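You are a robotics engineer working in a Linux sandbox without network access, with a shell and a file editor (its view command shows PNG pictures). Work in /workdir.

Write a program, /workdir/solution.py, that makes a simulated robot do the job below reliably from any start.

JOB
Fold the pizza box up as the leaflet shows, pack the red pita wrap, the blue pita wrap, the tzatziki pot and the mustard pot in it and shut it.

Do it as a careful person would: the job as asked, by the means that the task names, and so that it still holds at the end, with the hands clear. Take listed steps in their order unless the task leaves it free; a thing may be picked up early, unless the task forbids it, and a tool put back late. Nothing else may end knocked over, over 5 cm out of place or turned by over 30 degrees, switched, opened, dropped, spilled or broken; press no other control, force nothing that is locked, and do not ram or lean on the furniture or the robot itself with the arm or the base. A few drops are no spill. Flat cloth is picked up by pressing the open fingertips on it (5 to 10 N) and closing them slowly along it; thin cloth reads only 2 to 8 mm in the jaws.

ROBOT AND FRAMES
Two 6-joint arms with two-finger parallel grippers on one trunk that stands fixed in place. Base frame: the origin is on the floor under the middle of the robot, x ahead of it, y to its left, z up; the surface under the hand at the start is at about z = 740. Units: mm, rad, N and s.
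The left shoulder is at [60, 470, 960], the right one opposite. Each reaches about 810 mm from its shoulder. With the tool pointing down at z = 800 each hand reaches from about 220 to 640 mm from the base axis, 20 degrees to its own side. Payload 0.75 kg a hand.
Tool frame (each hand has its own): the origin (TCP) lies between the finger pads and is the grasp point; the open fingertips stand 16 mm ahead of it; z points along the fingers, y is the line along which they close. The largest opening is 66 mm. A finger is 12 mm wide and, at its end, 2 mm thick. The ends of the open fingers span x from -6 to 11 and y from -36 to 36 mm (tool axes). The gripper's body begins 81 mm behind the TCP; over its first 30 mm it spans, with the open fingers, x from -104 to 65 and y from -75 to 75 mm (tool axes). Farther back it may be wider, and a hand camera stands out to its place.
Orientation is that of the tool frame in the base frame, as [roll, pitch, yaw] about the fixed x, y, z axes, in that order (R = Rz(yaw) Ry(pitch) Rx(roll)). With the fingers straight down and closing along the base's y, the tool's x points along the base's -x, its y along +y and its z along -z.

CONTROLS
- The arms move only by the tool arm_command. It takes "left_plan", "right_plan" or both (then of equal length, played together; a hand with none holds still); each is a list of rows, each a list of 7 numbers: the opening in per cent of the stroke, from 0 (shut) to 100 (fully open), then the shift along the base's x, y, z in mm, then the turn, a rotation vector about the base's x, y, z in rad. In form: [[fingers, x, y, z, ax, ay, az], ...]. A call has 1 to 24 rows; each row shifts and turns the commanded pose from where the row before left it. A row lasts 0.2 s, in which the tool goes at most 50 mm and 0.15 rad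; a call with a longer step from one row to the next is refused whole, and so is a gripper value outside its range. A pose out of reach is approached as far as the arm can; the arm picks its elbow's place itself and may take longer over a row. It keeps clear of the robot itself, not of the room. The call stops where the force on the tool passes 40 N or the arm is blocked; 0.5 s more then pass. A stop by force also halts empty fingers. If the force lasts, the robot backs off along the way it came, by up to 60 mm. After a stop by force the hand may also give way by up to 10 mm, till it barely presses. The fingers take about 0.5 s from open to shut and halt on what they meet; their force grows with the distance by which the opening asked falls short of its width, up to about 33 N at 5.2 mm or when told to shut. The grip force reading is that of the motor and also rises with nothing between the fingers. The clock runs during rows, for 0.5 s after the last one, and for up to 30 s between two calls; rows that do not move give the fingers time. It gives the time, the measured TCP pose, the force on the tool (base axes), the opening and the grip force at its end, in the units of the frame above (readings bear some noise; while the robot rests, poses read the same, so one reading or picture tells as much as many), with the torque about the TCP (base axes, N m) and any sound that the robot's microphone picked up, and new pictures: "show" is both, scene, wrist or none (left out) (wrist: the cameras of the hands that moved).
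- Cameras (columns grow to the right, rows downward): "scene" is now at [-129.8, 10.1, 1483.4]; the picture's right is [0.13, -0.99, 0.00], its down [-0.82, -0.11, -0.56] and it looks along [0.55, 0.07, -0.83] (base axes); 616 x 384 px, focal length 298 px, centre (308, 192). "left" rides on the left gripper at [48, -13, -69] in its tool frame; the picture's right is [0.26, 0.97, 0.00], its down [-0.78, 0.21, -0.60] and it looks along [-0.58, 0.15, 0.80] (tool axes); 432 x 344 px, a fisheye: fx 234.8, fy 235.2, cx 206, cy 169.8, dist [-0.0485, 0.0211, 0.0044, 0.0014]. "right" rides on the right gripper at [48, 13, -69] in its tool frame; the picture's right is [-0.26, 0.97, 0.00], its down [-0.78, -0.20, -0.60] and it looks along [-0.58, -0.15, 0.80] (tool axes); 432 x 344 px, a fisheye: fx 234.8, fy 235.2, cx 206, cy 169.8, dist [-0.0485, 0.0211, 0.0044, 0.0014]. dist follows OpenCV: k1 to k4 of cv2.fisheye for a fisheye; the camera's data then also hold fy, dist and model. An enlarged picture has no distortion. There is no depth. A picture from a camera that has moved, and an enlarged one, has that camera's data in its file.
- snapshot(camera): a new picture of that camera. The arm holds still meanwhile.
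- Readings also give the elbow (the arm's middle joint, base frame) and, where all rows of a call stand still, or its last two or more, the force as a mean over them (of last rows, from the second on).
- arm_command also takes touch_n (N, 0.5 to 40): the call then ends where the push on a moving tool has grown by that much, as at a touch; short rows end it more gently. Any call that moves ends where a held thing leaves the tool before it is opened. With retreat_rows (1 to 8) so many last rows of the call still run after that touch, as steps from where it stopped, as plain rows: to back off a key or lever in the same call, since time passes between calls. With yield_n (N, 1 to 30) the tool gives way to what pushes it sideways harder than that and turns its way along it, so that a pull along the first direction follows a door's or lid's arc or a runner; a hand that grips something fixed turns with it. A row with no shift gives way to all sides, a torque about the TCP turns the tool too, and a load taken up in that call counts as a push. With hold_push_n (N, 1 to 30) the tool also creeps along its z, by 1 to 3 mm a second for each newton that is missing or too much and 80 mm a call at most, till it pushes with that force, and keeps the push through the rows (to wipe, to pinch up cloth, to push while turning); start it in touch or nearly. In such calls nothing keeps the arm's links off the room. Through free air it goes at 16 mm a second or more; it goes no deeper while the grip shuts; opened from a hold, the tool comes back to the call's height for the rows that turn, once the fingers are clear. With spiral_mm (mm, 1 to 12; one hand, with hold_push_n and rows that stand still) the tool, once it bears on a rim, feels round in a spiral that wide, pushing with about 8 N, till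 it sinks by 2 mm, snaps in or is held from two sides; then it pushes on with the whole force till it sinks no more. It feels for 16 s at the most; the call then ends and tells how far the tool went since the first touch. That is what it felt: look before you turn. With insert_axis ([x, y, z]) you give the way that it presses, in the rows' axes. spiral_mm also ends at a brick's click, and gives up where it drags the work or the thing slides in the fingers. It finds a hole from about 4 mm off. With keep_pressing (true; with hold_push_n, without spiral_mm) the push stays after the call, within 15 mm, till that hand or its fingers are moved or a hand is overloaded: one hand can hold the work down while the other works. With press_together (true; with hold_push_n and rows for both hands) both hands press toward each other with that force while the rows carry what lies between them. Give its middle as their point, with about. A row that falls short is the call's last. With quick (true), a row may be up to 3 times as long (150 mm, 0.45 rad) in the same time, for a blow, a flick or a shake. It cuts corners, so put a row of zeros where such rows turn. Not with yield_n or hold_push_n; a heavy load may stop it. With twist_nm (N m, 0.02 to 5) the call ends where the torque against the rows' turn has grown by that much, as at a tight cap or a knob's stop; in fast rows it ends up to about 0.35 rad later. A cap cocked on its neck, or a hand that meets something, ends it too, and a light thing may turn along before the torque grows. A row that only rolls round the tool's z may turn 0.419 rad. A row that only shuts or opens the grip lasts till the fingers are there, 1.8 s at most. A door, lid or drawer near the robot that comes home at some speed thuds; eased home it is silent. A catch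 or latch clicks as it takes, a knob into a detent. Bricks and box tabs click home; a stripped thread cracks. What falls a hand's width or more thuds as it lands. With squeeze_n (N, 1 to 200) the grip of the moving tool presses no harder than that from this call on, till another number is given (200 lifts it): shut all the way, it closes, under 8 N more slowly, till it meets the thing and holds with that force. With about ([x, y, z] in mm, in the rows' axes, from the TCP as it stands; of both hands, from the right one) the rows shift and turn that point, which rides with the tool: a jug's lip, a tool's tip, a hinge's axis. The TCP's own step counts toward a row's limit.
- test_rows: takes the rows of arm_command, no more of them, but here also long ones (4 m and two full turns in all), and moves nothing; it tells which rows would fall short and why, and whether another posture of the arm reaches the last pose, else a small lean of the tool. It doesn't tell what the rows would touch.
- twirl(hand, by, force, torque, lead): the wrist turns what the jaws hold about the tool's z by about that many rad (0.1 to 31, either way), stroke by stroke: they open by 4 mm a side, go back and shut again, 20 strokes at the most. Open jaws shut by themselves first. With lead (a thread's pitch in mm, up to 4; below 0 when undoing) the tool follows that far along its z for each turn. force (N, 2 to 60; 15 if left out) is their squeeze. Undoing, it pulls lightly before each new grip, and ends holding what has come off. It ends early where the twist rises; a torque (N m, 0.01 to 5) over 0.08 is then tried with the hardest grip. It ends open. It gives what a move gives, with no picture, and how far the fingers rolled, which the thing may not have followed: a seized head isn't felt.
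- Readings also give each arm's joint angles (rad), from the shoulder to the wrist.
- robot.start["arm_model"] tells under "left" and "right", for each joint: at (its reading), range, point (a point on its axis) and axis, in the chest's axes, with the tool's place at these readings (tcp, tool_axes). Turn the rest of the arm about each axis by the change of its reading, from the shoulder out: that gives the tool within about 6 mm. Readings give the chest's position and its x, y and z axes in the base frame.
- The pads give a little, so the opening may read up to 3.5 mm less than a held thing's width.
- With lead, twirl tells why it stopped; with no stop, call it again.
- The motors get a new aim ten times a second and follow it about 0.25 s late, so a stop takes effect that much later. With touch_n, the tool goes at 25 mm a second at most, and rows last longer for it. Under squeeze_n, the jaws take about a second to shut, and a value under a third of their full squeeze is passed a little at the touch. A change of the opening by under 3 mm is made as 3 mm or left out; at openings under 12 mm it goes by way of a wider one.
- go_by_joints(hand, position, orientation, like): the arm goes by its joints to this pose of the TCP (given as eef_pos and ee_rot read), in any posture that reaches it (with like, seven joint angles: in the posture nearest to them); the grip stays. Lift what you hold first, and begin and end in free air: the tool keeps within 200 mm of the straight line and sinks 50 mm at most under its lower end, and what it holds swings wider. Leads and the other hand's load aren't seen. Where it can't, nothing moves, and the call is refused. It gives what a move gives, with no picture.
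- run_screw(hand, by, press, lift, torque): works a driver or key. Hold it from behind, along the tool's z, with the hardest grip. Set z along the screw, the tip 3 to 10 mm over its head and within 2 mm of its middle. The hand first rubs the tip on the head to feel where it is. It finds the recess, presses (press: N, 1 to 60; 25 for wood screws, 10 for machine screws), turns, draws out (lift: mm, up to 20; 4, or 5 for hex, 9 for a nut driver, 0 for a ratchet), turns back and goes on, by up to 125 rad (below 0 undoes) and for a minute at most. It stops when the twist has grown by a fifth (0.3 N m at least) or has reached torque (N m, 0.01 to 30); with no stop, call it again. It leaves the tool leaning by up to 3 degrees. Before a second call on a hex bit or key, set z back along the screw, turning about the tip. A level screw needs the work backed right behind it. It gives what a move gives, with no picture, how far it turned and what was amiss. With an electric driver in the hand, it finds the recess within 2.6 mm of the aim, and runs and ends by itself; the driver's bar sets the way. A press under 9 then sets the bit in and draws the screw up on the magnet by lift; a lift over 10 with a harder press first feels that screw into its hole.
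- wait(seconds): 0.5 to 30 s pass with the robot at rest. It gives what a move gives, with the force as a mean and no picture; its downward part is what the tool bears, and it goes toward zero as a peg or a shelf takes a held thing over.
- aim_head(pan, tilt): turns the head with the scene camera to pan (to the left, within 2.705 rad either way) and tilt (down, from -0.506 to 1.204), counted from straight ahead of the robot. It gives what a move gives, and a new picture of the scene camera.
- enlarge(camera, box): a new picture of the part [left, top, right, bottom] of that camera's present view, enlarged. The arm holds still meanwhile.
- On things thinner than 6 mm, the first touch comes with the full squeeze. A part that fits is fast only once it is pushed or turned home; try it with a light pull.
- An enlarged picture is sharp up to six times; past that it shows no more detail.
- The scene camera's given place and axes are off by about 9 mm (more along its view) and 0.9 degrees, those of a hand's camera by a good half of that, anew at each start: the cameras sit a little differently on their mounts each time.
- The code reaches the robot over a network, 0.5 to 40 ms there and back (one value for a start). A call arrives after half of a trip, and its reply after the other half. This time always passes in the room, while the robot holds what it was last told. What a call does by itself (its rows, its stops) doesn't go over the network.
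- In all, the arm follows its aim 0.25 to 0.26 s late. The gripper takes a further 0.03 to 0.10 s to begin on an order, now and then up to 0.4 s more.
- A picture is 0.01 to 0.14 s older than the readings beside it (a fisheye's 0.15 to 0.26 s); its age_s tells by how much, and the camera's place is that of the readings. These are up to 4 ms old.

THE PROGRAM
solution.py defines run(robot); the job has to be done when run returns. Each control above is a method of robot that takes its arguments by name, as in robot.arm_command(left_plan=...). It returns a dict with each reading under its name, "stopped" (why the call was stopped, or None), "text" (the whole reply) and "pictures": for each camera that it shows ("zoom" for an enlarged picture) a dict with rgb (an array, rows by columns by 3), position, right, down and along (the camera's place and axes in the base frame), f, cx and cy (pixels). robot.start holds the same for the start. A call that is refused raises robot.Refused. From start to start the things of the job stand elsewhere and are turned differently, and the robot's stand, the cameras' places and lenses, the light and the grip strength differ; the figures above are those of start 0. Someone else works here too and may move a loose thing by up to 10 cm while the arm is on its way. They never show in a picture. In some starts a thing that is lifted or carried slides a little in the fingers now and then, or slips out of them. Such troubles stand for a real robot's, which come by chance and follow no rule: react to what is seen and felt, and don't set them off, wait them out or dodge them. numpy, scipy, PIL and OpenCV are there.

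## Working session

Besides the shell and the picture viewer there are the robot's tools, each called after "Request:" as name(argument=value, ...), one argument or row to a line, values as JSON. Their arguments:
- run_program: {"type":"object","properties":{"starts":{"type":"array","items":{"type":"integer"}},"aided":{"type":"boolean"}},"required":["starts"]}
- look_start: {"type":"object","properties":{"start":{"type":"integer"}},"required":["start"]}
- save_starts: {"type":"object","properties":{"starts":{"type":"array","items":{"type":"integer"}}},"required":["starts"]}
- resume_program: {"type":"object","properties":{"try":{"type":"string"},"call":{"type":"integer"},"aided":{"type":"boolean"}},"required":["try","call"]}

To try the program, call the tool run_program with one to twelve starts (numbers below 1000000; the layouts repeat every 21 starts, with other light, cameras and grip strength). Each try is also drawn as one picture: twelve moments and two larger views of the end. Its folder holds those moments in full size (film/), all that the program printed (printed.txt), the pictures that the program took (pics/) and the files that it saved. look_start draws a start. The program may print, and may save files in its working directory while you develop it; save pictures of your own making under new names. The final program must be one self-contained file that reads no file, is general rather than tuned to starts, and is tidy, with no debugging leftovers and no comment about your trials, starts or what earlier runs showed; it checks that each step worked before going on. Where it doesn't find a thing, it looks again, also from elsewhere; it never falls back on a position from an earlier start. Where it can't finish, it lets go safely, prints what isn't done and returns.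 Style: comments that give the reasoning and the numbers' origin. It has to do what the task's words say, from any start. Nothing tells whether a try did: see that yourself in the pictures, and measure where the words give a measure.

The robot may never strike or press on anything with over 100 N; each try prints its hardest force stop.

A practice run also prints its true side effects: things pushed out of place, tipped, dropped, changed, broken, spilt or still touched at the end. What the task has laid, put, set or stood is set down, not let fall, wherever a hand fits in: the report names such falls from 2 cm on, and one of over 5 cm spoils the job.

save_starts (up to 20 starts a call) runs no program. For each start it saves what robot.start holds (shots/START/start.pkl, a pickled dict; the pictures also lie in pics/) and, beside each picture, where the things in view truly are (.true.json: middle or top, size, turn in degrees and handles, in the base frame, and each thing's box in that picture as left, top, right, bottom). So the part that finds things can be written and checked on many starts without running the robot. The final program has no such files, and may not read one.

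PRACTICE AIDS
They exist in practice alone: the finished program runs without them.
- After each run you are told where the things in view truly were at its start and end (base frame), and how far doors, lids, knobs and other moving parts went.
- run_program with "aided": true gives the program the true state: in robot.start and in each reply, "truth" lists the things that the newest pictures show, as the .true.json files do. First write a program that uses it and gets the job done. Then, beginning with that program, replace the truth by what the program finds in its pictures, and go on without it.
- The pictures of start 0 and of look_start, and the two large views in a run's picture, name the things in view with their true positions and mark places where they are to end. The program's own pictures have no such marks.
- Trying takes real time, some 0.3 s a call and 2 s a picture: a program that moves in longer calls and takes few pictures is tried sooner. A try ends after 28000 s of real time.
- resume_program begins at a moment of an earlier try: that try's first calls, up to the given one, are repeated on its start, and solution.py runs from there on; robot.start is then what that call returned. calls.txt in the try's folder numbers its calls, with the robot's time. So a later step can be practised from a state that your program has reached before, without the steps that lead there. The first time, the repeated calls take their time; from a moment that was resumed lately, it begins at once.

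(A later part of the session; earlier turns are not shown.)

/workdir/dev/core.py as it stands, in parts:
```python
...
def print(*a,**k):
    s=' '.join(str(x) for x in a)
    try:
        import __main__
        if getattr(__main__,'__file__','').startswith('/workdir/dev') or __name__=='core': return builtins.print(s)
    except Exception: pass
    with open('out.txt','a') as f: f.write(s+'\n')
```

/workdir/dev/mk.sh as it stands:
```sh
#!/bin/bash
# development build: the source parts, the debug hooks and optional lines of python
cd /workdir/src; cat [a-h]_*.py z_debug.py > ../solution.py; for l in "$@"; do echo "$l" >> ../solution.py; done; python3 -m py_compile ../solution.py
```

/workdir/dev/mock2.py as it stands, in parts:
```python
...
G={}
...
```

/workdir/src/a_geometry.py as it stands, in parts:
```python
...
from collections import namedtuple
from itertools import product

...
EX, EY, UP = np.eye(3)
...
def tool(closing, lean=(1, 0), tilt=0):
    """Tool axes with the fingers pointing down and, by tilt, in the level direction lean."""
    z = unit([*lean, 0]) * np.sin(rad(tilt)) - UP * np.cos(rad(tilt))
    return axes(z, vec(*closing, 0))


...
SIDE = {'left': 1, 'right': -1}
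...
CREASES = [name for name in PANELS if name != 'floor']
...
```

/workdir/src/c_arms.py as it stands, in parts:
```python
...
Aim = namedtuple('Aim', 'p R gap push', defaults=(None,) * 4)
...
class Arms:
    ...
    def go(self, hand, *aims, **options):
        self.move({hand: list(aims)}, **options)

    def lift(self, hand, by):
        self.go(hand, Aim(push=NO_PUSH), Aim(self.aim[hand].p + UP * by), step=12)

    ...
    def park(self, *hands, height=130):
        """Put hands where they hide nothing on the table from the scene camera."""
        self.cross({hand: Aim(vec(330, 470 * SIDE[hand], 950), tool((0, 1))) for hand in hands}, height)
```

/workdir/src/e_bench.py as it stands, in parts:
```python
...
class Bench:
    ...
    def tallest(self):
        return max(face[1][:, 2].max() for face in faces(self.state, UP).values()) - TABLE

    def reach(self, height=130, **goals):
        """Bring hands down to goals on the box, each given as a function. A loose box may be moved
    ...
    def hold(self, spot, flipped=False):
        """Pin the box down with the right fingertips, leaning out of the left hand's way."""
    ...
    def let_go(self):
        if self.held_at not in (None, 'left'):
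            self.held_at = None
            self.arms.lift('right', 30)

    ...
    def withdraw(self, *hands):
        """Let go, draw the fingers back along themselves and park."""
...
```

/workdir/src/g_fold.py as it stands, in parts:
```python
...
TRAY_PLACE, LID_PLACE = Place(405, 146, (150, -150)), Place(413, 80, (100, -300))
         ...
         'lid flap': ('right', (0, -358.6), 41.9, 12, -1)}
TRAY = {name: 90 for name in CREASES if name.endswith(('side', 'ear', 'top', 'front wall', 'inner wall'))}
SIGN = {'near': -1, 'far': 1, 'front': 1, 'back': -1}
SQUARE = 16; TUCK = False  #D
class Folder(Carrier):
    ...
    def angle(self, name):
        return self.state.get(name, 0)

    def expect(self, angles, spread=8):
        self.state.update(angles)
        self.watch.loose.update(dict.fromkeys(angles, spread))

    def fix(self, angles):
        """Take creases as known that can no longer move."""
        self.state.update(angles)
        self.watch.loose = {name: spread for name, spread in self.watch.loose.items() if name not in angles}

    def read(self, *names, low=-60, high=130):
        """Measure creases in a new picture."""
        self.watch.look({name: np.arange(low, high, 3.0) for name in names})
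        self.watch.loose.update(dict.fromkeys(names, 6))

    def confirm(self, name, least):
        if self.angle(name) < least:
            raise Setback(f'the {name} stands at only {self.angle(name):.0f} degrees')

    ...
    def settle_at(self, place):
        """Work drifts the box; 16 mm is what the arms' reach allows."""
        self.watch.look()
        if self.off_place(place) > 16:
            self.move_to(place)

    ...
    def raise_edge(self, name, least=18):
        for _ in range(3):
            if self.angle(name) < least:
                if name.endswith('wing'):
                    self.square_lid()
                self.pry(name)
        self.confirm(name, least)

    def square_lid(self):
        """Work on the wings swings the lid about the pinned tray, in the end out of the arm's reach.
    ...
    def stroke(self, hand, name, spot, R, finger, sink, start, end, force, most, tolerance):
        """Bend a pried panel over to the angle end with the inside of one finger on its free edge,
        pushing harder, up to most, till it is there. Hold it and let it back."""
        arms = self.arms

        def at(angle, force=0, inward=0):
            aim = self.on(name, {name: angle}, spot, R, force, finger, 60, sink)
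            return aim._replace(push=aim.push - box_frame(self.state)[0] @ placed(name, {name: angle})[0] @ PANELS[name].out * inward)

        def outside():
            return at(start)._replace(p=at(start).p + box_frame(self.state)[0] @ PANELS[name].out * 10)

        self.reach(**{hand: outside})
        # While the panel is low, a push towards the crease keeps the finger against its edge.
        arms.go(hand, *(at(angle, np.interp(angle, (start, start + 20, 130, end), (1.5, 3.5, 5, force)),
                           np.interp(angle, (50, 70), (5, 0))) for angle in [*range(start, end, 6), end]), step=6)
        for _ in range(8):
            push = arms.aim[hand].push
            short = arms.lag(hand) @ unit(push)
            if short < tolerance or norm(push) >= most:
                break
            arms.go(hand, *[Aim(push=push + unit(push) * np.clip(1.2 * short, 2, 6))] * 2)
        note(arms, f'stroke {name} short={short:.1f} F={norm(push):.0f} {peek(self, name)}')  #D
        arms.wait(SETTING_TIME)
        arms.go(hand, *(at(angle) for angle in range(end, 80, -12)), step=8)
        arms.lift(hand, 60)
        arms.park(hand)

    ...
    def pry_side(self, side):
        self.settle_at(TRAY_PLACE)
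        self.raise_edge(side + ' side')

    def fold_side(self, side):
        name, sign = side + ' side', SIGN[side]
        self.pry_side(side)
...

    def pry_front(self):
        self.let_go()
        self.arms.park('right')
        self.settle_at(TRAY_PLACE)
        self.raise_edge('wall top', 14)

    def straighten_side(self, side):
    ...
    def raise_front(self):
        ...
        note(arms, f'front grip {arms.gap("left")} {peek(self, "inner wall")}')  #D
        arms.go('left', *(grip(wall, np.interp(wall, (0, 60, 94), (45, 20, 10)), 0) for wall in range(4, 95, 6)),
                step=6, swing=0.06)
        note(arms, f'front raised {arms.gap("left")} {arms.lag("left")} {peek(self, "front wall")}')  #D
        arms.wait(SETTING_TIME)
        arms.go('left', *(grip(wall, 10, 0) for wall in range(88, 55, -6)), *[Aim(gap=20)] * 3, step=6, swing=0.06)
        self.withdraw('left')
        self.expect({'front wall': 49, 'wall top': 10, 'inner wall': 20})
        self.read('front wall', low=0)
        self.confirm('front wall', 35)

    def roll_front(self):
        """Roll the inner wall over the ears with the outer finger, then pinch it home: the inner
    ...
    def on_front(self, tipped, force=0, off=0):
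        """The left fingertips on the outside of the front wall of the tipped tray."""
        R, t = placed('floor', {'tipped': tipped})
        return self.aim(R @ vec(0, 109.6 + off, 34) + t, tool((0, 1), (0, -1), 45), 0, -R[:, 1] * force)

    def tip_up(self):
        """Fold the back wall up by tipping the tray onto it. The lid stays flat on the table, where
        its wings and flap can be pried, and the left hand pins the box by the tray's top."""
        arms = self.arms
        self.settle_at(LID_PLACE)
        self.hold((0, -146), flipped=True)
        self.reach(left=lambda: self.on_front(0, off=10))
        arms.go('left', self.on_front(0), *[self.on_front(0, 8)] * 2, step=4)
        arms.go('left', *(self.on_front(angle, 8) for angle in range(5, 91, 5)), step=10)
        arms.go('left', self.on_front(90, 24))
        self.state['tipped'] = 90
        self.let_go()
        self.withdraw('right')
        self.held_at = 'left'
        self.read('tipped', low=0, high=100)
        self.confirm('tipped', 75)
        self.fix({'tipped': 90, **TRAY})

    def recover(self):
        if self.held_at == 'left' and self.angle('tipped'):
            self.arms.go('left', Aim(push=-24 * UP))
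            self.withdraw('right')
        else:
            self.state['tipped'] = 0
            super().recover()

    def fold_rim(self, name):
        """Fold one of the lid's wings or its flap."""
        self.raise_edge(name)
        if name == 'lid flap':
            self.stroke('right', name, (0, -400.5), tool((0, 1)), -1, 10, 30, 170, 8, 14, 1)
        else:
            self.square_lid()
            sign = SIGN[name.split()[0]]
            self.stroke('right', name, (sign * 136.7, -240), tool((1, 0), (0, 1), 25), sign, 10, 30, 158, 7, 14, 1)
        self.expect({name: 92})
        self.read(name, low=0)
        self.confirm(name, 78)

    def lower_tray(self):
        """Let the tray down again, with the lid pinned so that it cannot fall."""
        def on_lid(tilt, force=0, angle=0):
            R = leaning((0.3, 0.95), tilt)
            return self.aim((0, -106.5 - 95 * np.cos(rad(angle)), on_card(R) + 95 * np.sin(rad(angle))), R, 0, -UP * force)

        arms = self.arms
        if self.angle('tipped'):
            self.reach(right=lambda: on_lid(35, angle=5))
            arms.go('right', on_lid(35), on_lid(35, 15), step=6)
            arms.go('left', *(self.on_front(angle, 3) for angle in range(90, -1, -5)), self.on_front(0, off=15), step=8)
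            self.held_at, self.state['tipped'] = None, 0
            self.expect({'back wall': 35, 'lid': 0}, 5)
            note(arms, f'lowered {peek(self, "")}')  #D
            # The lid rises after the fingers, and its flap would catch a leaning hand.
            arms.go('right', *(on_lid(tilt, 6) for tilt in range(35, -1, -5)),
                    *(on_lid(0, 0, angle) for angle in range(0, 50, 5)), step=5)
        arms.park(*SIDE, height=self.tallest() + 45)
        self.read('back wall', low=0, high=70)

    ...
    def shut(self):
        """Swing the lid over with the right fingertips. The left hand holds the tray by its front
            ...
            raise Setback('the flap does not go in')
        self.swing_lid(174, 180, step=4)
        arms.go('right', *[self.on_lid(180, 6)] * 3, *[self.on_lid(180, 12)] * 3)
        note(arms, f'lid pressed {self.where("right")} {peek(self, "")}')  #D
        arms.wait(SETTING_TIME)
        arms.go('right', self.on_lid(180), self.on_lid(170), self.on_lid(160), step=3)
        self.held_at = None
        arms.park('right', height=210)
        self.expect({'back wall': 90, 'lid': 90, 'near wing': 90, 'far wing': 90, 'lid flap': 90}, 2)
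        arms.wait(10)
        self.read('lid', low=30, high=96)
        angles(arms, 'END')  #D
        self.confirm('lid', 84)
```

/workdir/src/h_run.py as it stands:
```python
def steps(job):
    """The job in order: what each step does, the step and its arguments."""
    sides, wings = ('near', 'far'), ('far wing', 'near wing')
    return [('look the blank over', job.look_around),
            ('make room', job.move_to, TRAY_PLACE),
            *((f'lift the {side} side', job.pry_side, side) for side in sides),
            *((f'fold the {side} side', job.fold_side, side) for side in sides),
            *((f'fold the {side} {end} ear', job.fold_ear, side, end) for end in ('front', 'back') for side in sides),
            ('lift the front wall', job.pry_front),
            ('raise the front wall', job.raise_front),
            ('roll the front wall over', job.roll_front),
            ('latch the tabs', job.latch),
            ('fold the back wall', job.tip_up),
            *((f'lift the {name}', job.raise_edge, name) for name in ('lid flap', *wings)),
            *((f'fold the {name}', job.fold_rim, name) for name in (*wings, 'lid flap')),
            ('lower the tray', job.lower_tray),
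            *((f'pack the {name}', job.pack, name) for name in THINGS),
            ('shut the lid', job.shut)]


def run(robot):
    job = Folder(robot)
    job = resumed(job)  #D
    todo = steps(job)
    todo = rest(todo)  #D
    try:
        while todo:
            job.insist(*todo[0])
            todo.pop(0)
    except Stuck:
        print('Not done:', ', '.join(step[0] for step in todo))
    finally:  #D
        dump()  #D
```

```bash
cd /workdir && python3 - <<'E'
p='src/g_fold.py'; s=open(p).read()
s=s.replace("self.raise_edge('wall top', 14)","""if self.angle('front wall') < 8:
            self.raise_edge('wall top', 8)""")
s=s.replace("""        self.settle_at(TRAY_PLACE)
        self.hold((0, -30), flipped=True)
        for side in""","""        self.pry_front()
        self.hold((0, -30), flipped=True)
        for side in""")
s=s.replace("""        self.let_go()
        self.arms.park('right')
        self.settle_at(TRAY_PLACE)
        if""","""        self.settle_at(TRAY_PLACE)
        if""")
s=s.replace("""        self.read('front wall', low=0)
        self.confirm('front wall', 35)""","""        self.read('front wall', low=0)
        if self.angle('front wall') < 35:
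            self.read('front wall', 'wall top', low=0, high=60)
        self.confirm('front wall', 35)""")
s=s.replace("for angle in range(end, 80, -12)), step=8)\n        arms.lift(hand, 60)","for angle in range(end, int(0.5 * end), -12)), step=8)\n        arms.lift(hand, 60)")
a=s.index("    def tip_up("); b=s.index("    def lower_tray(")
s=s[:a]+'''    def tip_up(self):
        """Fold the back wall up by tipping the tray onto it. The lid stays flat on the table, where
        its wings and flap can be pried, and the left hand pins the box by the tray's top."""
        arms = self.arms
        if self.held_at != ON_BACK_WALL:
            self.settle_at(LID_PLACE)
            self.hold(ON_BACK_WALL, flipped=True)
        self.read('tipped', low=0, high=100)
        start = min(int(self.angle('tipped')), 85)
        self.reach(self.tallest() + 70, left=lambda: self.on_front(start, off=10))
        arms.go('left', self.on_front(start), *[self.on_front(start, 8)] * 2, step=4)
        arms.go('left', *(self.on_front(angle, 8) for angle in [*range(start + 5, 90, 5), 90]), step=10)
        self.expect({'tipped': 90})
        self.read('tipped', low=0, high=100)
        self.confirm('tipped', 75)
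        self.fix({'tipped': 90})
        self.held_at = 'left'
        self.recover()

    def recover(self):
        """A stop by force ends all pushing. While the tray is tipped, one hand has to go on pinning."""
        if self.held_at == 'left' and self.angle('tipped'):
            self.arms.go('left', self.on_front(90, 24)._replace(p=None, R=None))
            self.withdraw('right')
        elif self.held_at == ON_BACK_WALL:
            self.arms.go('right', Aim(push=-24 * UP))
            self.withdraw('left')
        else:
            super().recover()

    def fold_rim(self, name):
        """Fold the lid's flap far enough to drop in behind the front wall, or a wing not quite
        upright: pressing against the sides, the wings are what keeps the lid shut."""
        self.raise_edge(name)
        if name == 'lid flap':
            self.stroke('right', name, (0, -400.5), tool((0, 1)), -1, 10, 30, 170, 8, 14, 1)
        else:
            sign = SIGN[name.split()[0]]
            self.square_lid()
            self.stroke('right', name, (sign * 136.7, -240), tool((1, 0), (0, 1), 25), sign, 10, 30, 134, 6, 12, 1.5)
        rest = 102 if name == 'lid flap' else 81
        self.expect({name: rest})
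        self.read(name, low=0)
        self.confirm(name, rest - 20)
        self.fix({name: rest})

'''+s[b:]
s=s.replace("SIGN = {'near'","ON_BACK_WALL = 0, -146\nSIGN = {'near'")
s=s.replace("""        self.expect({'back wall': 90, 'lid': 90, 'near wing': 90, 'far wing': 90, 'lid flap': 90}, 2)""","""        self.expect({'back wall': 90, 'lid': 90}, 2)""")
s=s.replace("TRAY = {name: 90 for name in CREASES if name.endswith(('side', 'ear', 'top', 'front wall', 'inner wall'))}","TRAY = {name: 90 for name in CREASES if name.endswith(('side', 'ear', 'top', 'front wall', 'inner wall'))}")
s=s.replace('''    def lower_tray(self):''','''    def let_go_safely(self):
        for step in (self.recover, self.lower_tray) if self.angle('tipped') else (self.recover,):
            with suppress(Setback):
                step()
        with suppress(Setback):
            self.withdraw(*SIDE)

    def lower_tray(self):''')
open(p,'w').write(s)
p='src/a_geometry.py'; s=open(p).read()
s=s.replace("from itertools import product","from contextlib import suppress\nfrom itertools import product")
open(p,'w').write(s)
p='src/h_run.py'; s=open(p).read()
s=s.replace("""            ('lift the front wall', job.pry_front),
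""","")
s=s.replace("""    except Stuck:
        print(""","""    except Stuck:
        job.let_go_safely()
        print(""")
open(p,'w').write(s)
p='src/g_fold.py'; s=open(p).read()
s=s.replace("""    def pry_front(self):
        self.settle_at(TRAY_PLACE)
        if self.angle('front wall') < 8:
            self.raise_edge('wall top', 8)

""","")
s=s.replace("""        self.pry_front()
""","""        self.settle_at(TRAY_PLACE)
        if self.angle('front wall') < 8:
            self.raise_edge('wall top', 8)
            self.settle_at(TRAY_PLACE)
""")
open(p,'w').write(s)
E
bash dev/mk.sh; cat dev/mockall.sh; (time bash dev/mockall.sh) 2>&1 | tail -n 26 | cut -c1-200
```

```text
cd /workdir; (python3 dev/mock2.py "range(0,11)" > /tmp/m1 2>&1 & python3 dev/mock2.py "range(11,21)" > /tmp/m2 2>&1; wait); cat /tmp/m1 /tmp/m2 | uniq | sed -e 's/ pita wrap//g; s/ pot//g; s/\(\.[0-9]\)[0-9]\{4,\}/\1/; s/ hands 50//; s/ clear True//; s/ things 50//' | tr -s ' ' | tr '\n' ';' | sed 's/;\([0-9]\)/\n\1/g' | cut -c1-330
<string>:975: RuntimeWarning: divide by zero encountered in scalar divide
0;raise the front wall: the wall top stands at only 0 degrees; SETBACK raise the front wall the wall top stands at only 0 degrees;raise the front wall: the wall top stands at only 0 degrees; SETBACK r
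1; wrist red left (-25, -15) 49.5;raise the front wall: the wall top stands at only 0 degrees; SETBACK raise the front wall the wall top stands at only 0 degrees;raise the front wall: the wall top sta
2;raise the front wall: the wall top stands at only 0 degrees; SETBACK raise the front wall the wall top stands at only 0 degrees;raise the front wall: the wall top stands at only 0 degrees; SETBACK r
3;raise the front wall: the wall top stands at only 0 degrees; SETBACK raise the front wall the wall top stands at only 0 degrees;raise the front wall: the wall top stands at only 0 degrees; SETBACK r
4;raise the front wall: the wall top stands at only 0 degrees; SETBACK raise the front wall the wall top stands at only 0 degrees;raise the front wall: the wall top stands at only 0 degrees; SETBACK r
5;raise the front wall: the wall top stands at only 0 degrees; SETBACK raise the front wall the wall top stands at only 0 degrees;raise the front wall: the wall top stands at only 0 degrees; SETBACK r
6;raise the front wall: the wall top stands at only 0 degrees; SETBACK raise the front wall the wall top stands at only 0 degrees;raise the front wall: the wall top stands at only 0 degrees; SETBACK r
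7;raise the front wall: the wall top stands at only 0 degrees; SETBACK raise the front wall the wall top stands at only 0 degrees;raise the front wall: the wall top stands at only 0 degrees; SETBACK r
8;raise the front wall: the wall top stands at only 0 degrees; SETBACK raise the front wall the wall top stands at only 0 degrees;raise the front wall: the wall top stands at only 0 degrees; SETBACK r
9;raise the front wall: the wall top stands at only 0 degrees; SETBACK raise the front wall the wall top stands at only 0 degrees;raise the front wall: the wall top stands at only 0 degrees; SETBACK r
10;raise the front wall: the wall top stands at only 0 degrees; SETBACK raise the front wall the wall top stands at only 0 degrees;raise the front wall: the wall top stands at only 0 degrees; SETBACK 
11;raise the front wall: the wall top stands at only 0 degrees; SETBACK raise the front wall the wall top stands at only 0 degrees;raise the front wall: the wall top stands at only 0 degrees; SETBACK 
12;raise the front wall: the wall top stands at only 0 degrees; SETBACK raise the front wall the wall top stands at only 0 degrees;raise the front wall: the wall top stands at only 0 degrees; SETBACK 
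13;raise the front wall: the wall top stands at only 0 degrees; SETBACK raise the front wall the wall top stands at only 0 degrees;raise the front wall: the wall top stands at only 0 degrees; SETBACK 
14;raise the front wall: the wall top stands at only 0 degrees; SETBACK raise the front wall the wall top stands at only 0 degrees;raise the front wall: the wall top stands at only 0 degrees; SETBACK 
15;raise the front wall: the wall top stands at only 0 degrees; SETBACK raise the front wall the wall top stands at only 0 degrees;raise the front wall: the wall top stands at only 0 degrees; SETBACK 
16;raise the front wall: the wall top stands at only 0 degrees; SETBACK raise the front wall the wall top stands at only 0 degrees;raise the front wall: the wall top stands at only 0 degrees; SETBACK 
17;raise the front wall: the wall top stands at only 0 degrees; SETBACK raise the front wall the wall top stands at only 0 degrees;raise the front wall: the wall top stands at only 0 degrees; SETBACK 
18;raise the front wall: the wall top stands at only 0 degrees; SETBACK raise the front wall the wall top stands at only 0 degrees;raise the front wall: the wall top stands at only 0 degrees; SETBACK 
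19;raise the front wall: the wall top stands at only 0 degrees; SETBACK raise the front wall the wall top stands at only 0 degrees;raise the front wall: the wall top stands at only 0 degrees; SETBACK 
20;raise the front wall: the wall top stands at only 0 degrees; SETBACK raise the front wall the wall top stands at only 0 degrees;raise the front wall: the wall top stands at only 0 degrees; SETBACK 

real	1m38.593s
user	3m10.468s
sys	0m0.177s
```

```bash
cd /workdir && cat dev/mock2.py | cut -c1-220; sed -n 975p solution.py
```

```text
"""dry run of solution.py on a perfect fake robot"""
import sys,pickle,types,time,os
os.chdir('/tmp'); src=open('/workdir/solution.py').read(); exec(src)
LAY=pickle.load(open('/workdir/dev/lay.pkl','rb'))
def record(*a): pass
V=len(sys.argv)>2
def note(arms,*a,quiet=False):
    if a[0] in ('==',): G['step']=a[1]
    if a[0]=='SETBACK' or (V and a[0]=='aside') or (a[0]==' wrist' and (V or abs(a[3][0])>25 or a[3][1] or a[4]<150)): print('  ',*a[:5])
peek=wrist_check=truth_of=angles=lambda *a:''
dump=mark=lambda *a:None
G={}
class R_:
    Refused=KeyError
    start=pickle.load(open('/workdir/shots/0/start.pkl','rb'))
def call(self,control,**k):
    G['calls']+=1; G['t']+=.5+.2*max([len(v) for n,v in k.items() if n.endswith('plan')]+[0])+k.get('seconds',0); self.clicks=2*(G['step']=='latch the tabs'); return {'stopped':None,'text':''}
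Arms.call=call
_pose=Arms.pose; Arms.pose=lambda s,h:_pose(s,h) if s.aim[h].p is None else s.aim[h][:2]
Arms.gap=lambda s,h:(45 if G.get('job') and G['job'].carried else max(s.aim[h].gap,50*(G['step'].startswith('lift')))) if h in s.aim else 66
_rows=Arms.rows_to
def rows_to(s,h,goal,n):
    r=_rows(s,h,goal,n); o='left' if h=='right' else 'right'; a=s.aim[o]
    pts=vec([HAND_CORNERS[i]*(1-k)+HAND_CORNERS[j]*k for i in range(21) for j in range(i+1) for k in (0,.5)])@a.R.T+a.p
    J=G['job']; things=[put_at(whole(n),p) for n,p in J.places.items() if not (G['step'].endswith(n) or G['step']=='make room')]
    w=G['worst'].setdefault(G['step'],[9,99,True,99]); w[0]=min(w[0],slack(h,goal.p,goal.R)); w[1]=min(w[1],hand_clearance(goal,pts)); w[2]&=bool(min(surroundings(goal.p,goal.R))>0)
    if things: w[3]=min(w[3],hand_clearance(goal,np.vstack(things)))
    return r
Arms.rows_to=rows_to
def look(s,creases=(),**k):
    if sys._getframe(1).f_code.co_name=='drag':
        f=sys._getframe(1).f_locals; P=f['place']
        if 'share' in f and f['longest']>=5: k=.2*f['share']/(1-.8*f['share']); s.state.update(zip(('x','y','yaw'),(1-k)*values(s.state,('x','y','yaw'))+k*vec(P.x,P.y,0)))
    for n in creases: s.state[n]=max(s.state.get(n,0),35 if G['step'].startswith('lift') else 0)
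Watch.look=look; Watch.aim_head=lambda *a:None; Watch.table=Watch.from_hand=lambda *a:None
def survey(s): b=G['L']['pizza box']; s.state.update(x=b['centre'][0],y=b['centre'][1],yaw=b['yaw']%360-180)
Watch.survey=survey
def find(s,n,o): t=G['L'][n]; s.places.setdefault(n,vec(*t['centre'][:2],t['yaw']+90))
Carrier.find=find; fit_thing=lambda p,s,n,near:(near,1)
def table_top(*a): return filled([to_cells(vec((235,-515),(800,-515),(800,650),(235,650)))],MAP_SIZE)
_init=Folder.__init__
def init(s,r): G['job']=None; _init(s,r); G['job']=s
Folder.__init__=init
for k in eval(sys.argv[1]):
    G.update(L=LAY[k],calls=0,t=0,worst={},step='start'); t0=time.time(); print(k); run(R_())
    for n,w in G['worst'].items():
        if V or w[0]<.02 or w[1]<8 or not w[2] or w[3]<2: print(f'     {n}: slack {w[0]:.2f} hands {w[1]:.0f} clear {w[2]} things {w[3]:.0f}')
    if V: print('   calls',G['calls'],'t',round(G['t']),'cpu',round(time.time()-t0))
            share = min(1, 45 / longest)
```

```bash
cd /workdir && sed -i "s/share = min(1, 45 \/ longest)/share = 45 \/ max(longest, 45)/" src/e_bench.py && python3 - <<'E'
p='dev/mock2.py'; s=open(p).read()
s=s.replace("50*(G['step'].startswith('lift'))","55*(sys._getframe(1).f_code.co_name=='pry')").replace("35 if G['step'].startswith('lift') else 0)","35 if sys._getframe(2).f_code.co_name=='pry' else 0)")
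open(p,'w').write(s)
E
bash dev/mk.sh; bash dev/mockall.sh | cut -c1-220
```

```text
0; wrist red left (10, -15) 93.0; lift the near side: slack 0.33 clear False
1; wrist red left (-25, -15) 49.5; make room: slack 0.09 clear False things 99; lift the near side: slack 0.36 clear False
2; wrist red left (0, -20) 67.4; lift the near side: slack 0.33 clear False; pack the red: slack 0.01
3; lift the near side: slack 0.33 clear False
4; lift the near side: slack 0.33 clear False
5; lift the near side: slack 0.33 clear False
6; lift the near side: slack 0.33 clear False
7; lift the near side: slack 0.33 clear False
8; wrist blue right (20, 0) 146.3; lift the near side: slack 0.33 clear False
9; lift the near side: slack 0.33 clear False
10; wrist tzatziki left (45, 0) 178.0; lift the near side: slack 0.33 clear False; pack the tzatziki: slack 0.12 clear False things 21
11; lift the near side: slack 0.34 clear False; pack the mustard: slack 0.11 clear False things 12
12; wrist red left (10, 5) 159.9; lift the near side: slack 0.33 clear False; pack the mustard: slack 0.11 clear False things 12
13; lift the near side: slack 0.33 clear False
14; lift the near side: slack 0.33 clear False
15; lift the near side: slack 0.33 clear False
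16; lift the near side: slack 0.33 clear False
17; lift the near side: slack 0.33 clear False
18; lift the near side: slack 0.33 clear False
19; wrist blue right (-30, -20) -83.9; lift the near side: slack 0.33 clear False; pack the blue: slack -0.03 clear False things 10
20; lift the near side: slack 0.33 clear False;
```

Request:
run_program(
  starts=[1,2,5,6,7,10,11,15,16,18,19,20],
  aided=true,
)

```text
start 1: the program ran to its end; ended at 1244 s after 720 calls; force stops 0; side effects: none; picture: runs/068_start1/film.png
truly, at the start (base frame, mm): pizza box middle [468.0, 98.0, 741.0], turned 149.0 degrees; red pita wrap middle [672.0, 244.0, 757.0], turned 9.0 degrees; pizza box inside top [467.0, 96.0, 743.0], turned 149.0 degrees; blue pita wrap middle [317.0, -441.0, 757.0], turned 15.0 degrees; tzatziki pot middle [515.0, 508.0, 756.0], turned 150.0 degrees; mustard pot middle [538.0, -319.0, 756.0], turned -138.0 degrees; pizza box right lid wing middle [233.0, -65.0, 741.0], turned to 0.0 degrees (shut 90.0, open 0.0); pizza box lid middle [334.0, -122.0, 741.0], turned to 0.0 degrees (shut 90.0, open 0.0); pizza box right back ear middle [292.0, 51.0, 741.0], turned to 0.0 degrees (shut 90.0, open 0.0); pizza box right side middle [360.0, 163.0, 741.0], turned to 0.0 degrees (shut 90.0, open 0.0); pizza box lid flap middle [271.0, -226.0, 741.0], turned to 0.0 degrees (shut 90.0, open 0.0); pizza box back wall middle [400.0, -14.0, 741.0], turned to -0.0 degrees (shut 90.0, open 0.0); pizza box left lid wing middle [432.0, -185.0, 741.0], turned to 0.0 degrees (shut 90.0, open 0.0); pizza box right front ear middle [428.0, 276.0, 741.0], turned to -0.0 degrees (shut 90.0, open 0.0); pizza box left back ear middle [508.0, -79.0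, 741.0], turned to 0.0 degrees (shut 90.0, open 0.0); pizza box front wall middle [536.0, 210.0, 741.0], turned to -0.0 degrees (shut 90.0, open 0.0)
truly, at the end (base frame, mm): pizza box middle [409.0, 96.0, 741.0], turned -180.0 degrees; red pita wrap middle [574.0, 426.0, 757.0], turned 88.0 degrees; pizza box inside top [409.0, 94.0, 743.0], turned -180.0 degrees; blue pita wrap middle [317.0, -441.0, 757.0], turned 15.0 degrees; tzatziki pot middle [515.0, 508.0, 756.0], turned 150.0 degrees; mustard pot middle [545.0, -400.0, 756.0], turned -142.0 degrees; pizza box lid flap middle [409.0, -257.0, 853.0], turned to 28.3 degrees (shut 90.0, open 0.0); pizza box wall top middle [409.0, 199.0, 791.0], turned to 89.6 degrees (shut 90.0, open 0.0); pizza box right front ear middle [336.0, 199.0, 766.0], turned to 89.6 degrees (shut 90.0, open 0.0); pizza box front wall middle [409.0, 203.0, 766.0], turned to 89.4 degrees (shut 90.0, open 0.0); pizza box inner wall middle [409.0, 195.0, 766.0], turned to 89.6 degrees (shut 90.0, open 0.0); pizza box right lid wing middle [309.0, -146.0, 818.0], turned to 79.0 degrees (shut 90.0, open 0.0); pizza box lid middle [409.0, -150.0, 799.0], turned to -1.8 degrees (shut 90.0, open 0.0); pizza box left lid wing middle [512.0, -146.0, 818.0], turned to 74.2 degrees (shut 90.0, open 0.0); pizza box right side middle [307.0, 96.0, 766.0], turned to 89.5 degrees (shut 90.0, open 0.0); battery charger middle [370.0, 880.0, 839.0], turned -180.0 degrees
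truly, parts that move: pizza box right lid wing turns from 90 (shut) to 0 (open) degrees: 0 at the start, 0 to 133.5 on the way, 79 at the end; pizza box lid turns from 90 (shut) to 0 (open) degrees: 0 at the start, -1.8 to 2 on the way, -1.8 at the end; pizza box right back ear turns from 90 (shut) to 0 (open) degrees: 0 at the start, -78 to 146.7 on the way, 85.9 at the end; pizza box right side turns from 90 (shut) to 0 (open) degrees: 0 at the start, 0 to 160.7 on the way, 89.5 at the end; pizza box lid flap turns from 90 (shut) to 0 (open) degrees: 0 at the start, -0.1 to 64.6 on the way, 28.3 at the end; pizza box back wall turns from 90 (shut) to 0 (open) degrees: -0 at the start, -1 to 91.5 on the way, 23.8 at the end; pizza box left lid wing turns from 90 (shut) to 0 (open) degrees: 0 at the start, 0 to 126.3 on the way, 74.2 at the end; pizza box right front ear turns from 90 (shut) to 0 (open) degrees: -0 at the start, -78 to 130.4 on the way, 89.6 at the end
lift the far wing: the box is not to be seen as expected
lift the far wing: the box is not to be seen as expected
lift the far wing: the box is not to be seen as expected
fold the far wing: the far wing stands at only 28 degrees
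fold the far wing: the far wing stands at only 59 degrees
fold the near wing: the box is not to be seen as expected
fold the near wing: the box is not to be seen as expected
fold the near wing: the box is not to be seen as expected
fold the near wing: the box is not to be seen as expected
Not done: fold the near wing, fold the lid flap, lower the tray, pack the red pita wrap, pack the blue pita wrap, pack the tzatziki pot, pack the mustard pot, shut the lid

start 2: the program ran to its end; ended at 1083 s after 675 calls; force stops 0; side effects: none; picture: runs/068_start2/film.png
truly, at the start (base frame, mm): pizza box middle [432.0, 38.0, 741.0], turned -177.0 degrees; red pita wrap middle [688.0, 358.0, 757.0], turned 0.0 degrees; pizza box inside top [432.0, 36.0, 743.0], turned -177.0 degrees; blue pita wrap middle [560.0, -423.0, 757.0], turned 117.0 degrees; tzatziki pot middle [402.0, 380.0, 756.0], turned 49.0 degrees; mustard pot middle [391.0, -440.0, 756.0], turned 33.0 degrees; pizza box front wall middle [424.0, 169.0, 741.0], turned to -0.0 degrees (shut 90.0, open 0.0); pizza box wall top middle [422.0, 197.0, 741.0], turned to -0.0 degrees (shut 90.0, open 0.0); pizza box inner wall middle [421.0, 224.0, 741.0], turned to 0.0 degrees (shut 90.0, open 0.0); pizza box right front ear middle [298.0, 163.0, 741.0], turned to -0.0 degrees (shut 90.0, open 0.0); pizza box right lid wing middle [332.0, -229.0, 741.0], turned to 0.0 degrees (shut 90.0, open 0.0); pizza box lid middle [448.0, -219.0, 741.0], turned to 0.0 degrees (shut 90.0, open 0.0); pizza box right back ear middle [314.0, -100.0, 741.0], turned to 0.0 degrees (shut 90.0, open 0.0); pizza box right side middle [306.0, 30.0, 741.0], turned to 0.0 degrees (shut 90.0, open 0.0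); pizza box back wall middle [440.0, -93.0, 741.0], turned to -0.0 degrees (shut 90.0, open 0.0); pizza box left front ear middle [550.0, 178.0, 741.0], turned to -0.0 degrees (shut 90.0, open 0.0)
truly, at the end (base frame, mm): pizza box middle [397.0, 153.0, 742.0], turned -179.0 degrees; red pita wrap middle [688.0, 358.0, 757.0], turned 0.0 degrees; pizza box inside top [397.0, 152.0, 743.0], turned -179.0 degrees; blue pita wrap middle [560.0, -423.0, 757.0], turned 117.0 degrees; tzatziki pot middle [526.0, 434.0, 756.0], turned 52.0 degrees; mustard pot middle [391.0, -440.0, 756.0], turned 33.0 degrees; pizza box inner wall middle [396.0, 292.0, 799.0], turned to 66.9 degrees (shut 90.0, open 0.0); pizza box wall top middle [395.0, 301.0, 775.0], turned to 10.6 degrees (shut 90.0, open 0.0); light bulb middle [200.0, 670.0, 1060.0], turned 90.0 degrees; pizza box right front ear middle [322.0, 260.0, 768.0], turned to 82.2 degrees (shut 90.0, open 0.0); pizza box front wall middle [396.0, 279.0, 757.0], turned to 38.7 degrees (shut 90.0, open 0.0); light bulb middle [120.0, 670.0, 1060.0], turned 90.0 degrees; pizza box left front ear middle [470.0, 261.0, 768.0], turned to 82.4 degrees (shut 90.0, open 0.0); pizza box lid flap middle [402.0, -225.0, 742.0], turned to 0.2 degrees (shut 90.0, open 0.0); pizza box right side middle [294.0, 152.0, 766.0], turned to 86.8 degrees (shut 90.0, open 0.0); pizza box left side middle [500.0, 155.0, 766.0], turned to 86.9 degrees (shut 90.0, open 0.0)
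truly, parts that move: pizza box front wall turns from 90 (shut) to 0 (open) degrees: -0 at the start, -0.2 to 90.6 on the way, 38.7 at the end; pizza box wall top turns from 90 (shut) to 0 (open) degrees: -0 at the start, -0.4 to 28.4 on the way, 10.6 at the end; pizza box inner wall turns from 90 (shut) to 0 (open) degrees: 0 at the start, -0.3 to 122.2 on the way, 66.9 at the end; pizza box right front ear turns from 90 (shut) to 0 (open) degrees: -0 at the start, -72.4 to 124.5 on the way, 82.2 at the end; pizza box right lid wing turns from 90 (shut) to 0 (open) degrees: 0 at the start, 0 to 0.3 on the way, 0.2 at the end; pizza box lid turns from 90 (shut) to 0 (open) degrees: 0 at the start, -0.4 to 0 on the way, -0.1 at the end; pizza box right back ear turns from 90 (shut) to 0 (open) degrees: 0 at the start, -72.3 to 145.1 on the way, 85.1 at the end; pizza box right side turns from 90 (shut) to 0 (open) degrees: 0 at the start, 0 to 158.9 on the way, 86.8 at the end
lift the near side: the near side stands at only 10 degrees
lift the near side: the near side stands at only 15 degrees
latch the tabs: the tabs have not both clicked
latch the tabs: the tabs have not both clicked
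latch the tabs: the tabs have not both clicked
latch the tabs: the box is not to be seen as expected
Not done: latch the tabs, fold the back wall, lift the lid flap, lift the far wing, lift the near wing, fold the far wing, fold the near wing, fold the lid flap, lower the tray, pack the red pita wrap, pack the blue pita wrap, pack the tzatziki pot, pack the mustard pot, shut the lid

start 5: the program ran to its end; ended at 1296 s after 792 calls; force stops 1, the hardest at 40 N; side effects: none; picture: runs/068_start5/film.png
truly, at the start (base frame, mm): pizza box middle [467.0, 51.0, 741.0], turned 177.0 degrees; red pita wrap middle [574.0, 470.0, 757.0], turned 33.0 degrees; pizza box inside top [467.0, 49.0, 743.0], turned 177.0 degrees; blue pita wrap middle [458.0, -436.0, 757.0], turned 91.0 degrees; tzatziki pot middle [291.0, 314.0, 756.0], turned -20.0 degrees; mustard pot middle [302.0, -349.0, 756.0], turned 12.0 degrees; pizza box right front ear middle [348.0, 189.0, 741.0], turned to -0.0 degrees (shut 90.0, open 0.0); pizza box inner wall middle [477.0, 237.0, 741.0], turned to 0.0 degrees (shut 90.0, open 0.0); pizza box wall top middle [476.0, 210.0, 741.0], turned to 0.0 degrees (shut 90.0, open 0.0); pizza box front wall middle [474.0, 182.0, 741.0], turned to -0.0 degrees (shut 90.0, open 0.0); pizza box right back ear middle [335.0, -73.0, 741.0], turned to 0.0 degrees (shut 90.0, open 0.0); pizza box right lid wing middle [338.0, -204.0, 741.0], turned to 0.0 degrees (shut 90.0, open 0.0); pizza box back wall middle [461.0, -80.0, 741.0], turned to -0.0 degrees (shut 90.0, open 0.0); pizza box right side middle [341.0, 57.0, 741.0], turned to 0.0 degrees (shut 90.0, open 0.0); pizza box left front ear middle [600.0, 176.0, 741.0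], turned to -0.0 degrees (shut 90.0, open 0.0); pizza box lid middle [454.0, -206.0, 741.0], turned to 0.0 degrees (shut 90.0, open 0.0)
truly, at the end (base frame, mm): pizza box middle [408.0, 88.0, 741.0], turned 179.0 degrees; red pita wrap middle [576.0, 473.0, 757.0], turned 33.0 degrees; pizza box inside top [408.0, 86.0, 743.0], turned 179.0 degrees; blue pita wrap middle [458.0, -436.0, 757.0], turned 91.0 degrees; tzatziki pot middle [291.0, 431.0, 756.0], turned -28.0 degrees; mustard pot middle [299.0, -431.0, 756.0], turned 4.0 degrees; pizza box lid flap middle [401.0, -241.0, 853.0], turned to 102.6 degrees (shut 90.0, open 0.0); light bulb middle [200.0, 670.0, 1060.0], turned 90.0 degrees; light bulb middle [120.0, 670.0, 1060.0], turned 90.0 degrees; pizza box wall top middle [411.0, 192.0, 791.0], turned to 88.9 degrees (shut 90.0, open 0.0); pizza box front wall middle [411.0, 195.0, 766.0], turned to 89.4 degrees (shut 90.0, open 0.0); pizza box inner wall middle [411.0, 188.0, 767.0], turned to 90.3 degrees (shut 90.0, open 0.0); pizza box right lid wing middle [301.0, -152.0, 817.0], turned to 75.8 degrees (shut 90.0, open 0.0); pizza box lid middle [403.0, -158.0, 799.0], turned to -1.8 degrees (shut 90.0, open 0.0); pizza box left lid wing middle [506.0, -157.0, 817.0], turned to 71.9 degrees (shut 90.0, open 0.0); pizza box right side middle [307.0, 90.0, 766.0], turned to 89.7 degrees (shut 90.0, open 0.0)
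truly, parts that move: pizza box right front ear turns from 90 (shut) to 0 (open) degrees: -0 at the start, -77.7 to 129.1 on the way, 89.6 at the end; pizza box inner wall turns from 90 (shut) to 0 (open) degrees: 0 at the start, -0.1 to 109.5 on the way, 90.3 at the end; pizza box wall top turns from 90 (shut) to 0 (open) degrees: 0 at the start, -0.7 to 97.6 on the way, 88.9 at the end; pizza box front wall turns from 90 (shut) to 0 (open) degrees: -0 at the start, -0.2 to 90.6 on the way, 89.4 at the end; pizza box right back ear turns from 90 (shut) to 0 (open) degrees: 0 at the start, -77.6 to 146.1 on the way, 85.5 at the end; pizza box right lid wing turns from 90 (shut) to 0 (open) degrees: 0 at the start, 0 to 129.4 on the way, 75.8 at the end; pizza box back wall turns from 90 (shut) to 0 (open) degrees: -0 at the start, -0.9 to 91.4 on the way, 23.5 at the end; pizza box right side turns from 90 (shut) to 0 (open) degrees: 0 at the start, 0 to 160.6 on the way, 89.7 at the end
make room: the mustard pot is not under the hand
lift the far side: stopped in row 4 (left hand): the force on the tool passed its limit at 40 N (the readings are from after the stop); the commanded pose is now the measured one
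lift the far side: the far side stands at only 16 degrees
fold the near back ear: stopped in row 17 (left hand): the arm was blocked (hand on something outside); the commanded pose is now the measured one
fold the far wing: the far wing stands at only 61 degrees
pack the red pita wrap: the box is not to be seen as expected
pack the red pita wrap: the box is not to be seen as expected
pack the red pita wrap: the box is not to be seen as expected
pack the red pita wrap: the box is not to be seen as expected
Not done: pack the red pita wrap, pack the blue pita wrap, pack the tzatziki pot, pack the mustard pot, shut the lid

start 6: the program ran to its end; ended at 1049 s after 653 calls; force stops 1, the hardest at 40 N; side effects: none; picture: runs/068_start6/film.png
truly, at the start (base frame, mm): pizza box middle [413.0, 148.0, 741.0], turned -171.0 degrees; red pita wrap middle [582.0, 474.0, 757.0], turned 47.0 degrees; pizza box inside top [413.0, 146.0, 743.0], turned -171.0 degrees; blue pita wrap middle [464.0, -488.0, 757.0], turned 110.0 degrees; tzatziki pot middle [393.0, 502.0, 756.0], turned 120.0 degrees; mustard pot middle [332.0, -329.0, 756.0], turned 72.0 degrees; pizza box right lid wing middle [337.0, -128.0, 741.0], turned to 0.0 degrees (shut 90.0, open 0.0); pizza box right back ear middle [308.0, -1.0, 741.0], turned to 0.0 degrees (shut 90.0, open 0.0); pizza box lid middle [452.0, -107.0, 741.0], turned to 0.0 degrees (shut 90.0, open 0.0); pizza box back wall middle [433.0, 18.0, 741.0], turned to -0.0 degrees (shut 90.0, open 0.0); pizza box lid flap middle [470.0, -227.0, 741.0], turned to 0.0 degrees (shut 90.0, open 0.0); pizza box front wall middle [393.0, 277.0, 741.0], turned to -0.0 degrees (shut 90.0, open 0.0); pizza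 box wall top middle [388.0, 305.0, 741.0], turned to 0.0 degrees (shut 90.0, open 0.0); pizza box inner wall middle [384.0, 332.0, 741.0], turned to 0.0 degrees (shut 90.0, open 0.0); pizza box right front ear middle [268.0, 259.0, 741.0], turned to -0.0 degrees (shut 90.0, open 0.0); pizza box left lid wing middle [567.0, -92.0, 741.0], turned to 0.0 degrees (shut 90.0, open 0.0)
truly, at the end (base frame, mm): pizza box middle [402.0, 144.0, 742.0], turned -180.0 degrees; red pita wrap middle [582.0, 474.0, 757.0], turned 47.0 degrees; pizza box inside top [402.0, 142.0, 743.0], turned -180.0 degrees; blue pita wrap middle [464.0, -488.0, 757.0], turned 110.0 degrees; tzatziki pot middle [389.0, 546.0, 756.0], turned -4.0 degrees; mustard pot middle [332.0, -393.0, 756.0], turned 55.0 degrees; pizza box inner wall middle [401.0, 282.0, 800.0], turned to 64.8 degrees (shut 90.0, open 0.0); pizza box wall top middle [401.0, 291.0, 776.0], turned to 9.9 degrees (shut 90.0, open 0.0); light bulb middle [200.0, 670.0, 1060.0], turned 90.0 degrees; pizza box right front ear middle [328.0, 250.0, 767.0], turned to 83.7 degrees (shut 90.0, open 0.0); pizza box front wall middle [401.0, 270.0, 757.0], turned to 40.1 degrees (shut 90.0, open 0.0); pizza box left front ear middle [474.0, 251.0, 767.0], turned to 84.1 degrees (shut 90.0, open 0.0); pizza box lid flap middle [404.0, -235.0, 742.0], turned to 0.1 degrees (shut 90.0, open 0.0); pizza box right side middle [299.0, 144.0, 766.0], turned to 87.8 degrees (shut 90.0, open 0.0); pizza box left side middle [504.0, 145.0, 766.0], turned to 88.0 degrees (shut 90.0, open 0.0); pizza box right lid wing middle [287.0, -117.0, 742.0], turned to 0.2 degrees (shut 90.0, open 0.0)
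truly, parts that move: pizza box right lid wing turns from 90 (shut) to 0 (open) degrees: 0 at the start, 0 to 0.3 on the way, 0.2 at the end; pizza box right back ear turns from 90 (shut) to 0 (open) degrees: 0 at the start, -71 to 149.1 on the way, 87.7 at the end; pizza box lid turns from 90 (shut) to 0 (open) degrees: 0 at the start, -0.5 to 0 on the way, -0 at the end; pizza box back wall turns from 90 (shut) to 0 (open) degrees: -0 at the start, -0 to 0.4 on the way, -0 at the end; pizza box lid flap turns from 90 (shut) to 0 (open) degrees: 0 at the start, 0 to 0.2 on the way, 0.1 at the end; pizza box front wall turns from 90 (shut) to 0 (open) degrees: -0 at the start, -0.2 to 90.5 on the way, 40.1 at the end; pizza box wall top turns from 90 (shut) to 0 (open) degrees: 0 at the start, -0.2 to 26.2 on the way, 9.9 at the end; pizza box inner wall turns from 90 (shut) to 0 (open) degrees: 0 at the start, -0.2 to 123.1 on the way, 64.8 at the end
lift the far side: stopped in row 3 (left hand): the force on the tool passed its limit at 40 N (the readings are from after the stop); the commanded pose is now the measured one
lift the far side: the far side stands at only 18 degrees
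latch the tabs: the tabs have not both clicked
latch the tabs: the tabs have not both clicked
latch the tabs: the tabs have not both clicked
latch the tabs: the tabs have not both clicked
Not done: latch the tabs, fold the back wall, lift the lid flap, lift the far wing, lift the near wing, fold the far wing, fold the near wing, fold the lid flap, lower the tray, pack the red pita wrap, pack the blue pita wrap, pack the tzatziki pot, pack the mustard pot, shut the lid

start 7: the program ran to its end; ended at 1330 s after 852 calls; force stops 1, the hardest at 40 N; side effects: none; picture: runs/068_start7/film.png
truly, at the start (base frame, mm): pizza box middle [437.0, 201.0, 741.0], turned -180.0 degrees; red pita wrap middle [302.0, 510.0, 757.0], turned 10.0 degrees; pizza box inside top [437.0, 200.0, 743.0], turned -180.0 degrees; blue pita wrap middle [550.0, -339.0, 757.0], turned -33.0 degrees; tzatziki pot middle [401.0, 487.0, 756.0], turned -160.0 degrees; mustard pot middle [278.0, -373.0, 756.0], turned -106.0 degrees; pizza box front wall middle [436.0, 333.0, 741.0], turned to -0.0 degrees (shut 90.0, open 0.0); pizza box wall top middle [436.0, 361.0, 741.0], turned to 0.0 degrees (shut 90.0, open 0.0); pizza box inner wall middle [436.0, 388.0, 741.0], turned to 0.0 degrees (shut 90.0, open 0.0); pizza box left front ear middle [562.0, 334.0, 741.0], turned to -0.0 degrees (shut 90.0, open 0.0); pizza box left side middle [563.0, 202.0, 741.0], turned to 0.0 degrees (shut 90.0, open 0.0); pizza box right front ear middle [310.0, 333.0, 741.0], turned to -0.0 degrees (shut 90.0, open 0.0); pizza box right side middle [310.0, 201.0, 741.0], turned to 0.0 degrees (shut 90.0, open 0.0); pizza box right lid wing middle [321.0, -60.0, 741.0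], turned to 0.0 degrees (shut 90.0, open 0.0); pizza box right back ear middle [311.0, 70.0, 741.0], turned to 0.0 degrees (shut 90.0, open 0.0); pizza box back wall middle [437.0, 70.0, 741.0], turned to -0.0 degrees (shut 90.0, open 0.0)
truly, at the end (base frame, mm): pizza box middle [405.0, 136.0, 741.0], turned -180.0 degrees; red pita wrap middle [302.0, 510.0, 757.0], turned 10.0 degrees; pizza box inside top [405.0, 134.0, 743.0], turned -180.0 degrees; blue pita wrap middle [543.0, -396.0, 757.0], turned -90.0 degrees; tzatziki pot middle [391.0, 544.0, 756.0], turned -172.0 degrees; mustard pot middle [285.0, -394.0, 756.0], turned 31.0 degrees; pizza box inner wall middle [404.0, 274.0, 801.0], turned to 65.4 degrees (shut 90.0, open 0.0); pizza box wall top middle [404.0, 281.0, 777.0], turned to 5.4 degrees (shut 90.0, open 0.0); pizza box right front ear middle [331.0, 241.0, 767.0], turned to 84.8 degrees (shut 90.0, open 0.0); pizza box front wall middle [404.0, 261.0, 758.0], turned to 41.6 degrees (shut 90.0, open 0.0); pizza box lid flap middle [406.0, -243.0, 742.0], turned to 0.2 degrees (shut 90.0, open 0.0); pizza box left front ear middle [477.0, 242.0, 767.0], turned to 85.0 degrees (shut 90.0, open 0.0); pizza box right side middle [303.0, 135.0, 766.0], turned to 88.5 degrees (shut 90.0, open 0.0); pizza box right lid wing middle [290.0, -125.0, 742.0], turned to 0.1 degrees (shut 90.0, open 0.0); pizza box lid middle [406.0, -121.0, 741.0], turned to 0.0 degrees (shut 90.0, open 0.0); pizza box left side middle [507.0, 136.0, 766.0], turned to 88.6 degrees (shut 90.0, open 0.0)
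truly, parts that move: pizza box front wall turns from 90 (shut) to 0 (open) degrees: -0 at the start, -0.2 to 90.5 on the way, 41.6 at the end; pizza box wall top turns from 90 (shut) to 0 (open) degrees: 0 at the start, -0.9 to 19.6 on the way, 5.4 at the end; pizza box inner wall turns from 90 (shut) to 0 (open) degrees: 0 at the start, -0.1 to 123.1 on the way, 65.4 at the end; pizza box left front ear turns from 90 (shut) to 0 (open) degrees: -0 at the start, -78.8 to 135.4 on the way, 85 at the end; pizza box left side turns from 90 (shut) to 0 (open) degrees: 0 at the start, 0 to 161.2 on the way, 88.6 at the end; pizza box right front ear turns from 90 (shut) to 0 (open) degrees: -0 at the start, -72.1 to 129.9 on the way, 84.8 at the end; pizza box right side turns from 90 (shut) to 0 (open) degrees: 0 at the start, 0 to 158.9 on the way, 88.5 at the end; pizza box right lid wing turns from 90 (shut) to 0 (open) degrees: 0 at the start, 0 to 0.2 on the way, 0.1 at the end
make room: stopped in row 9 (right hand): the held thing left the tool; the commanded pose is now the measured one
lift the near side: the near side stands at only 15 degrees
lift the far side: the far side stands at only 12 degrees
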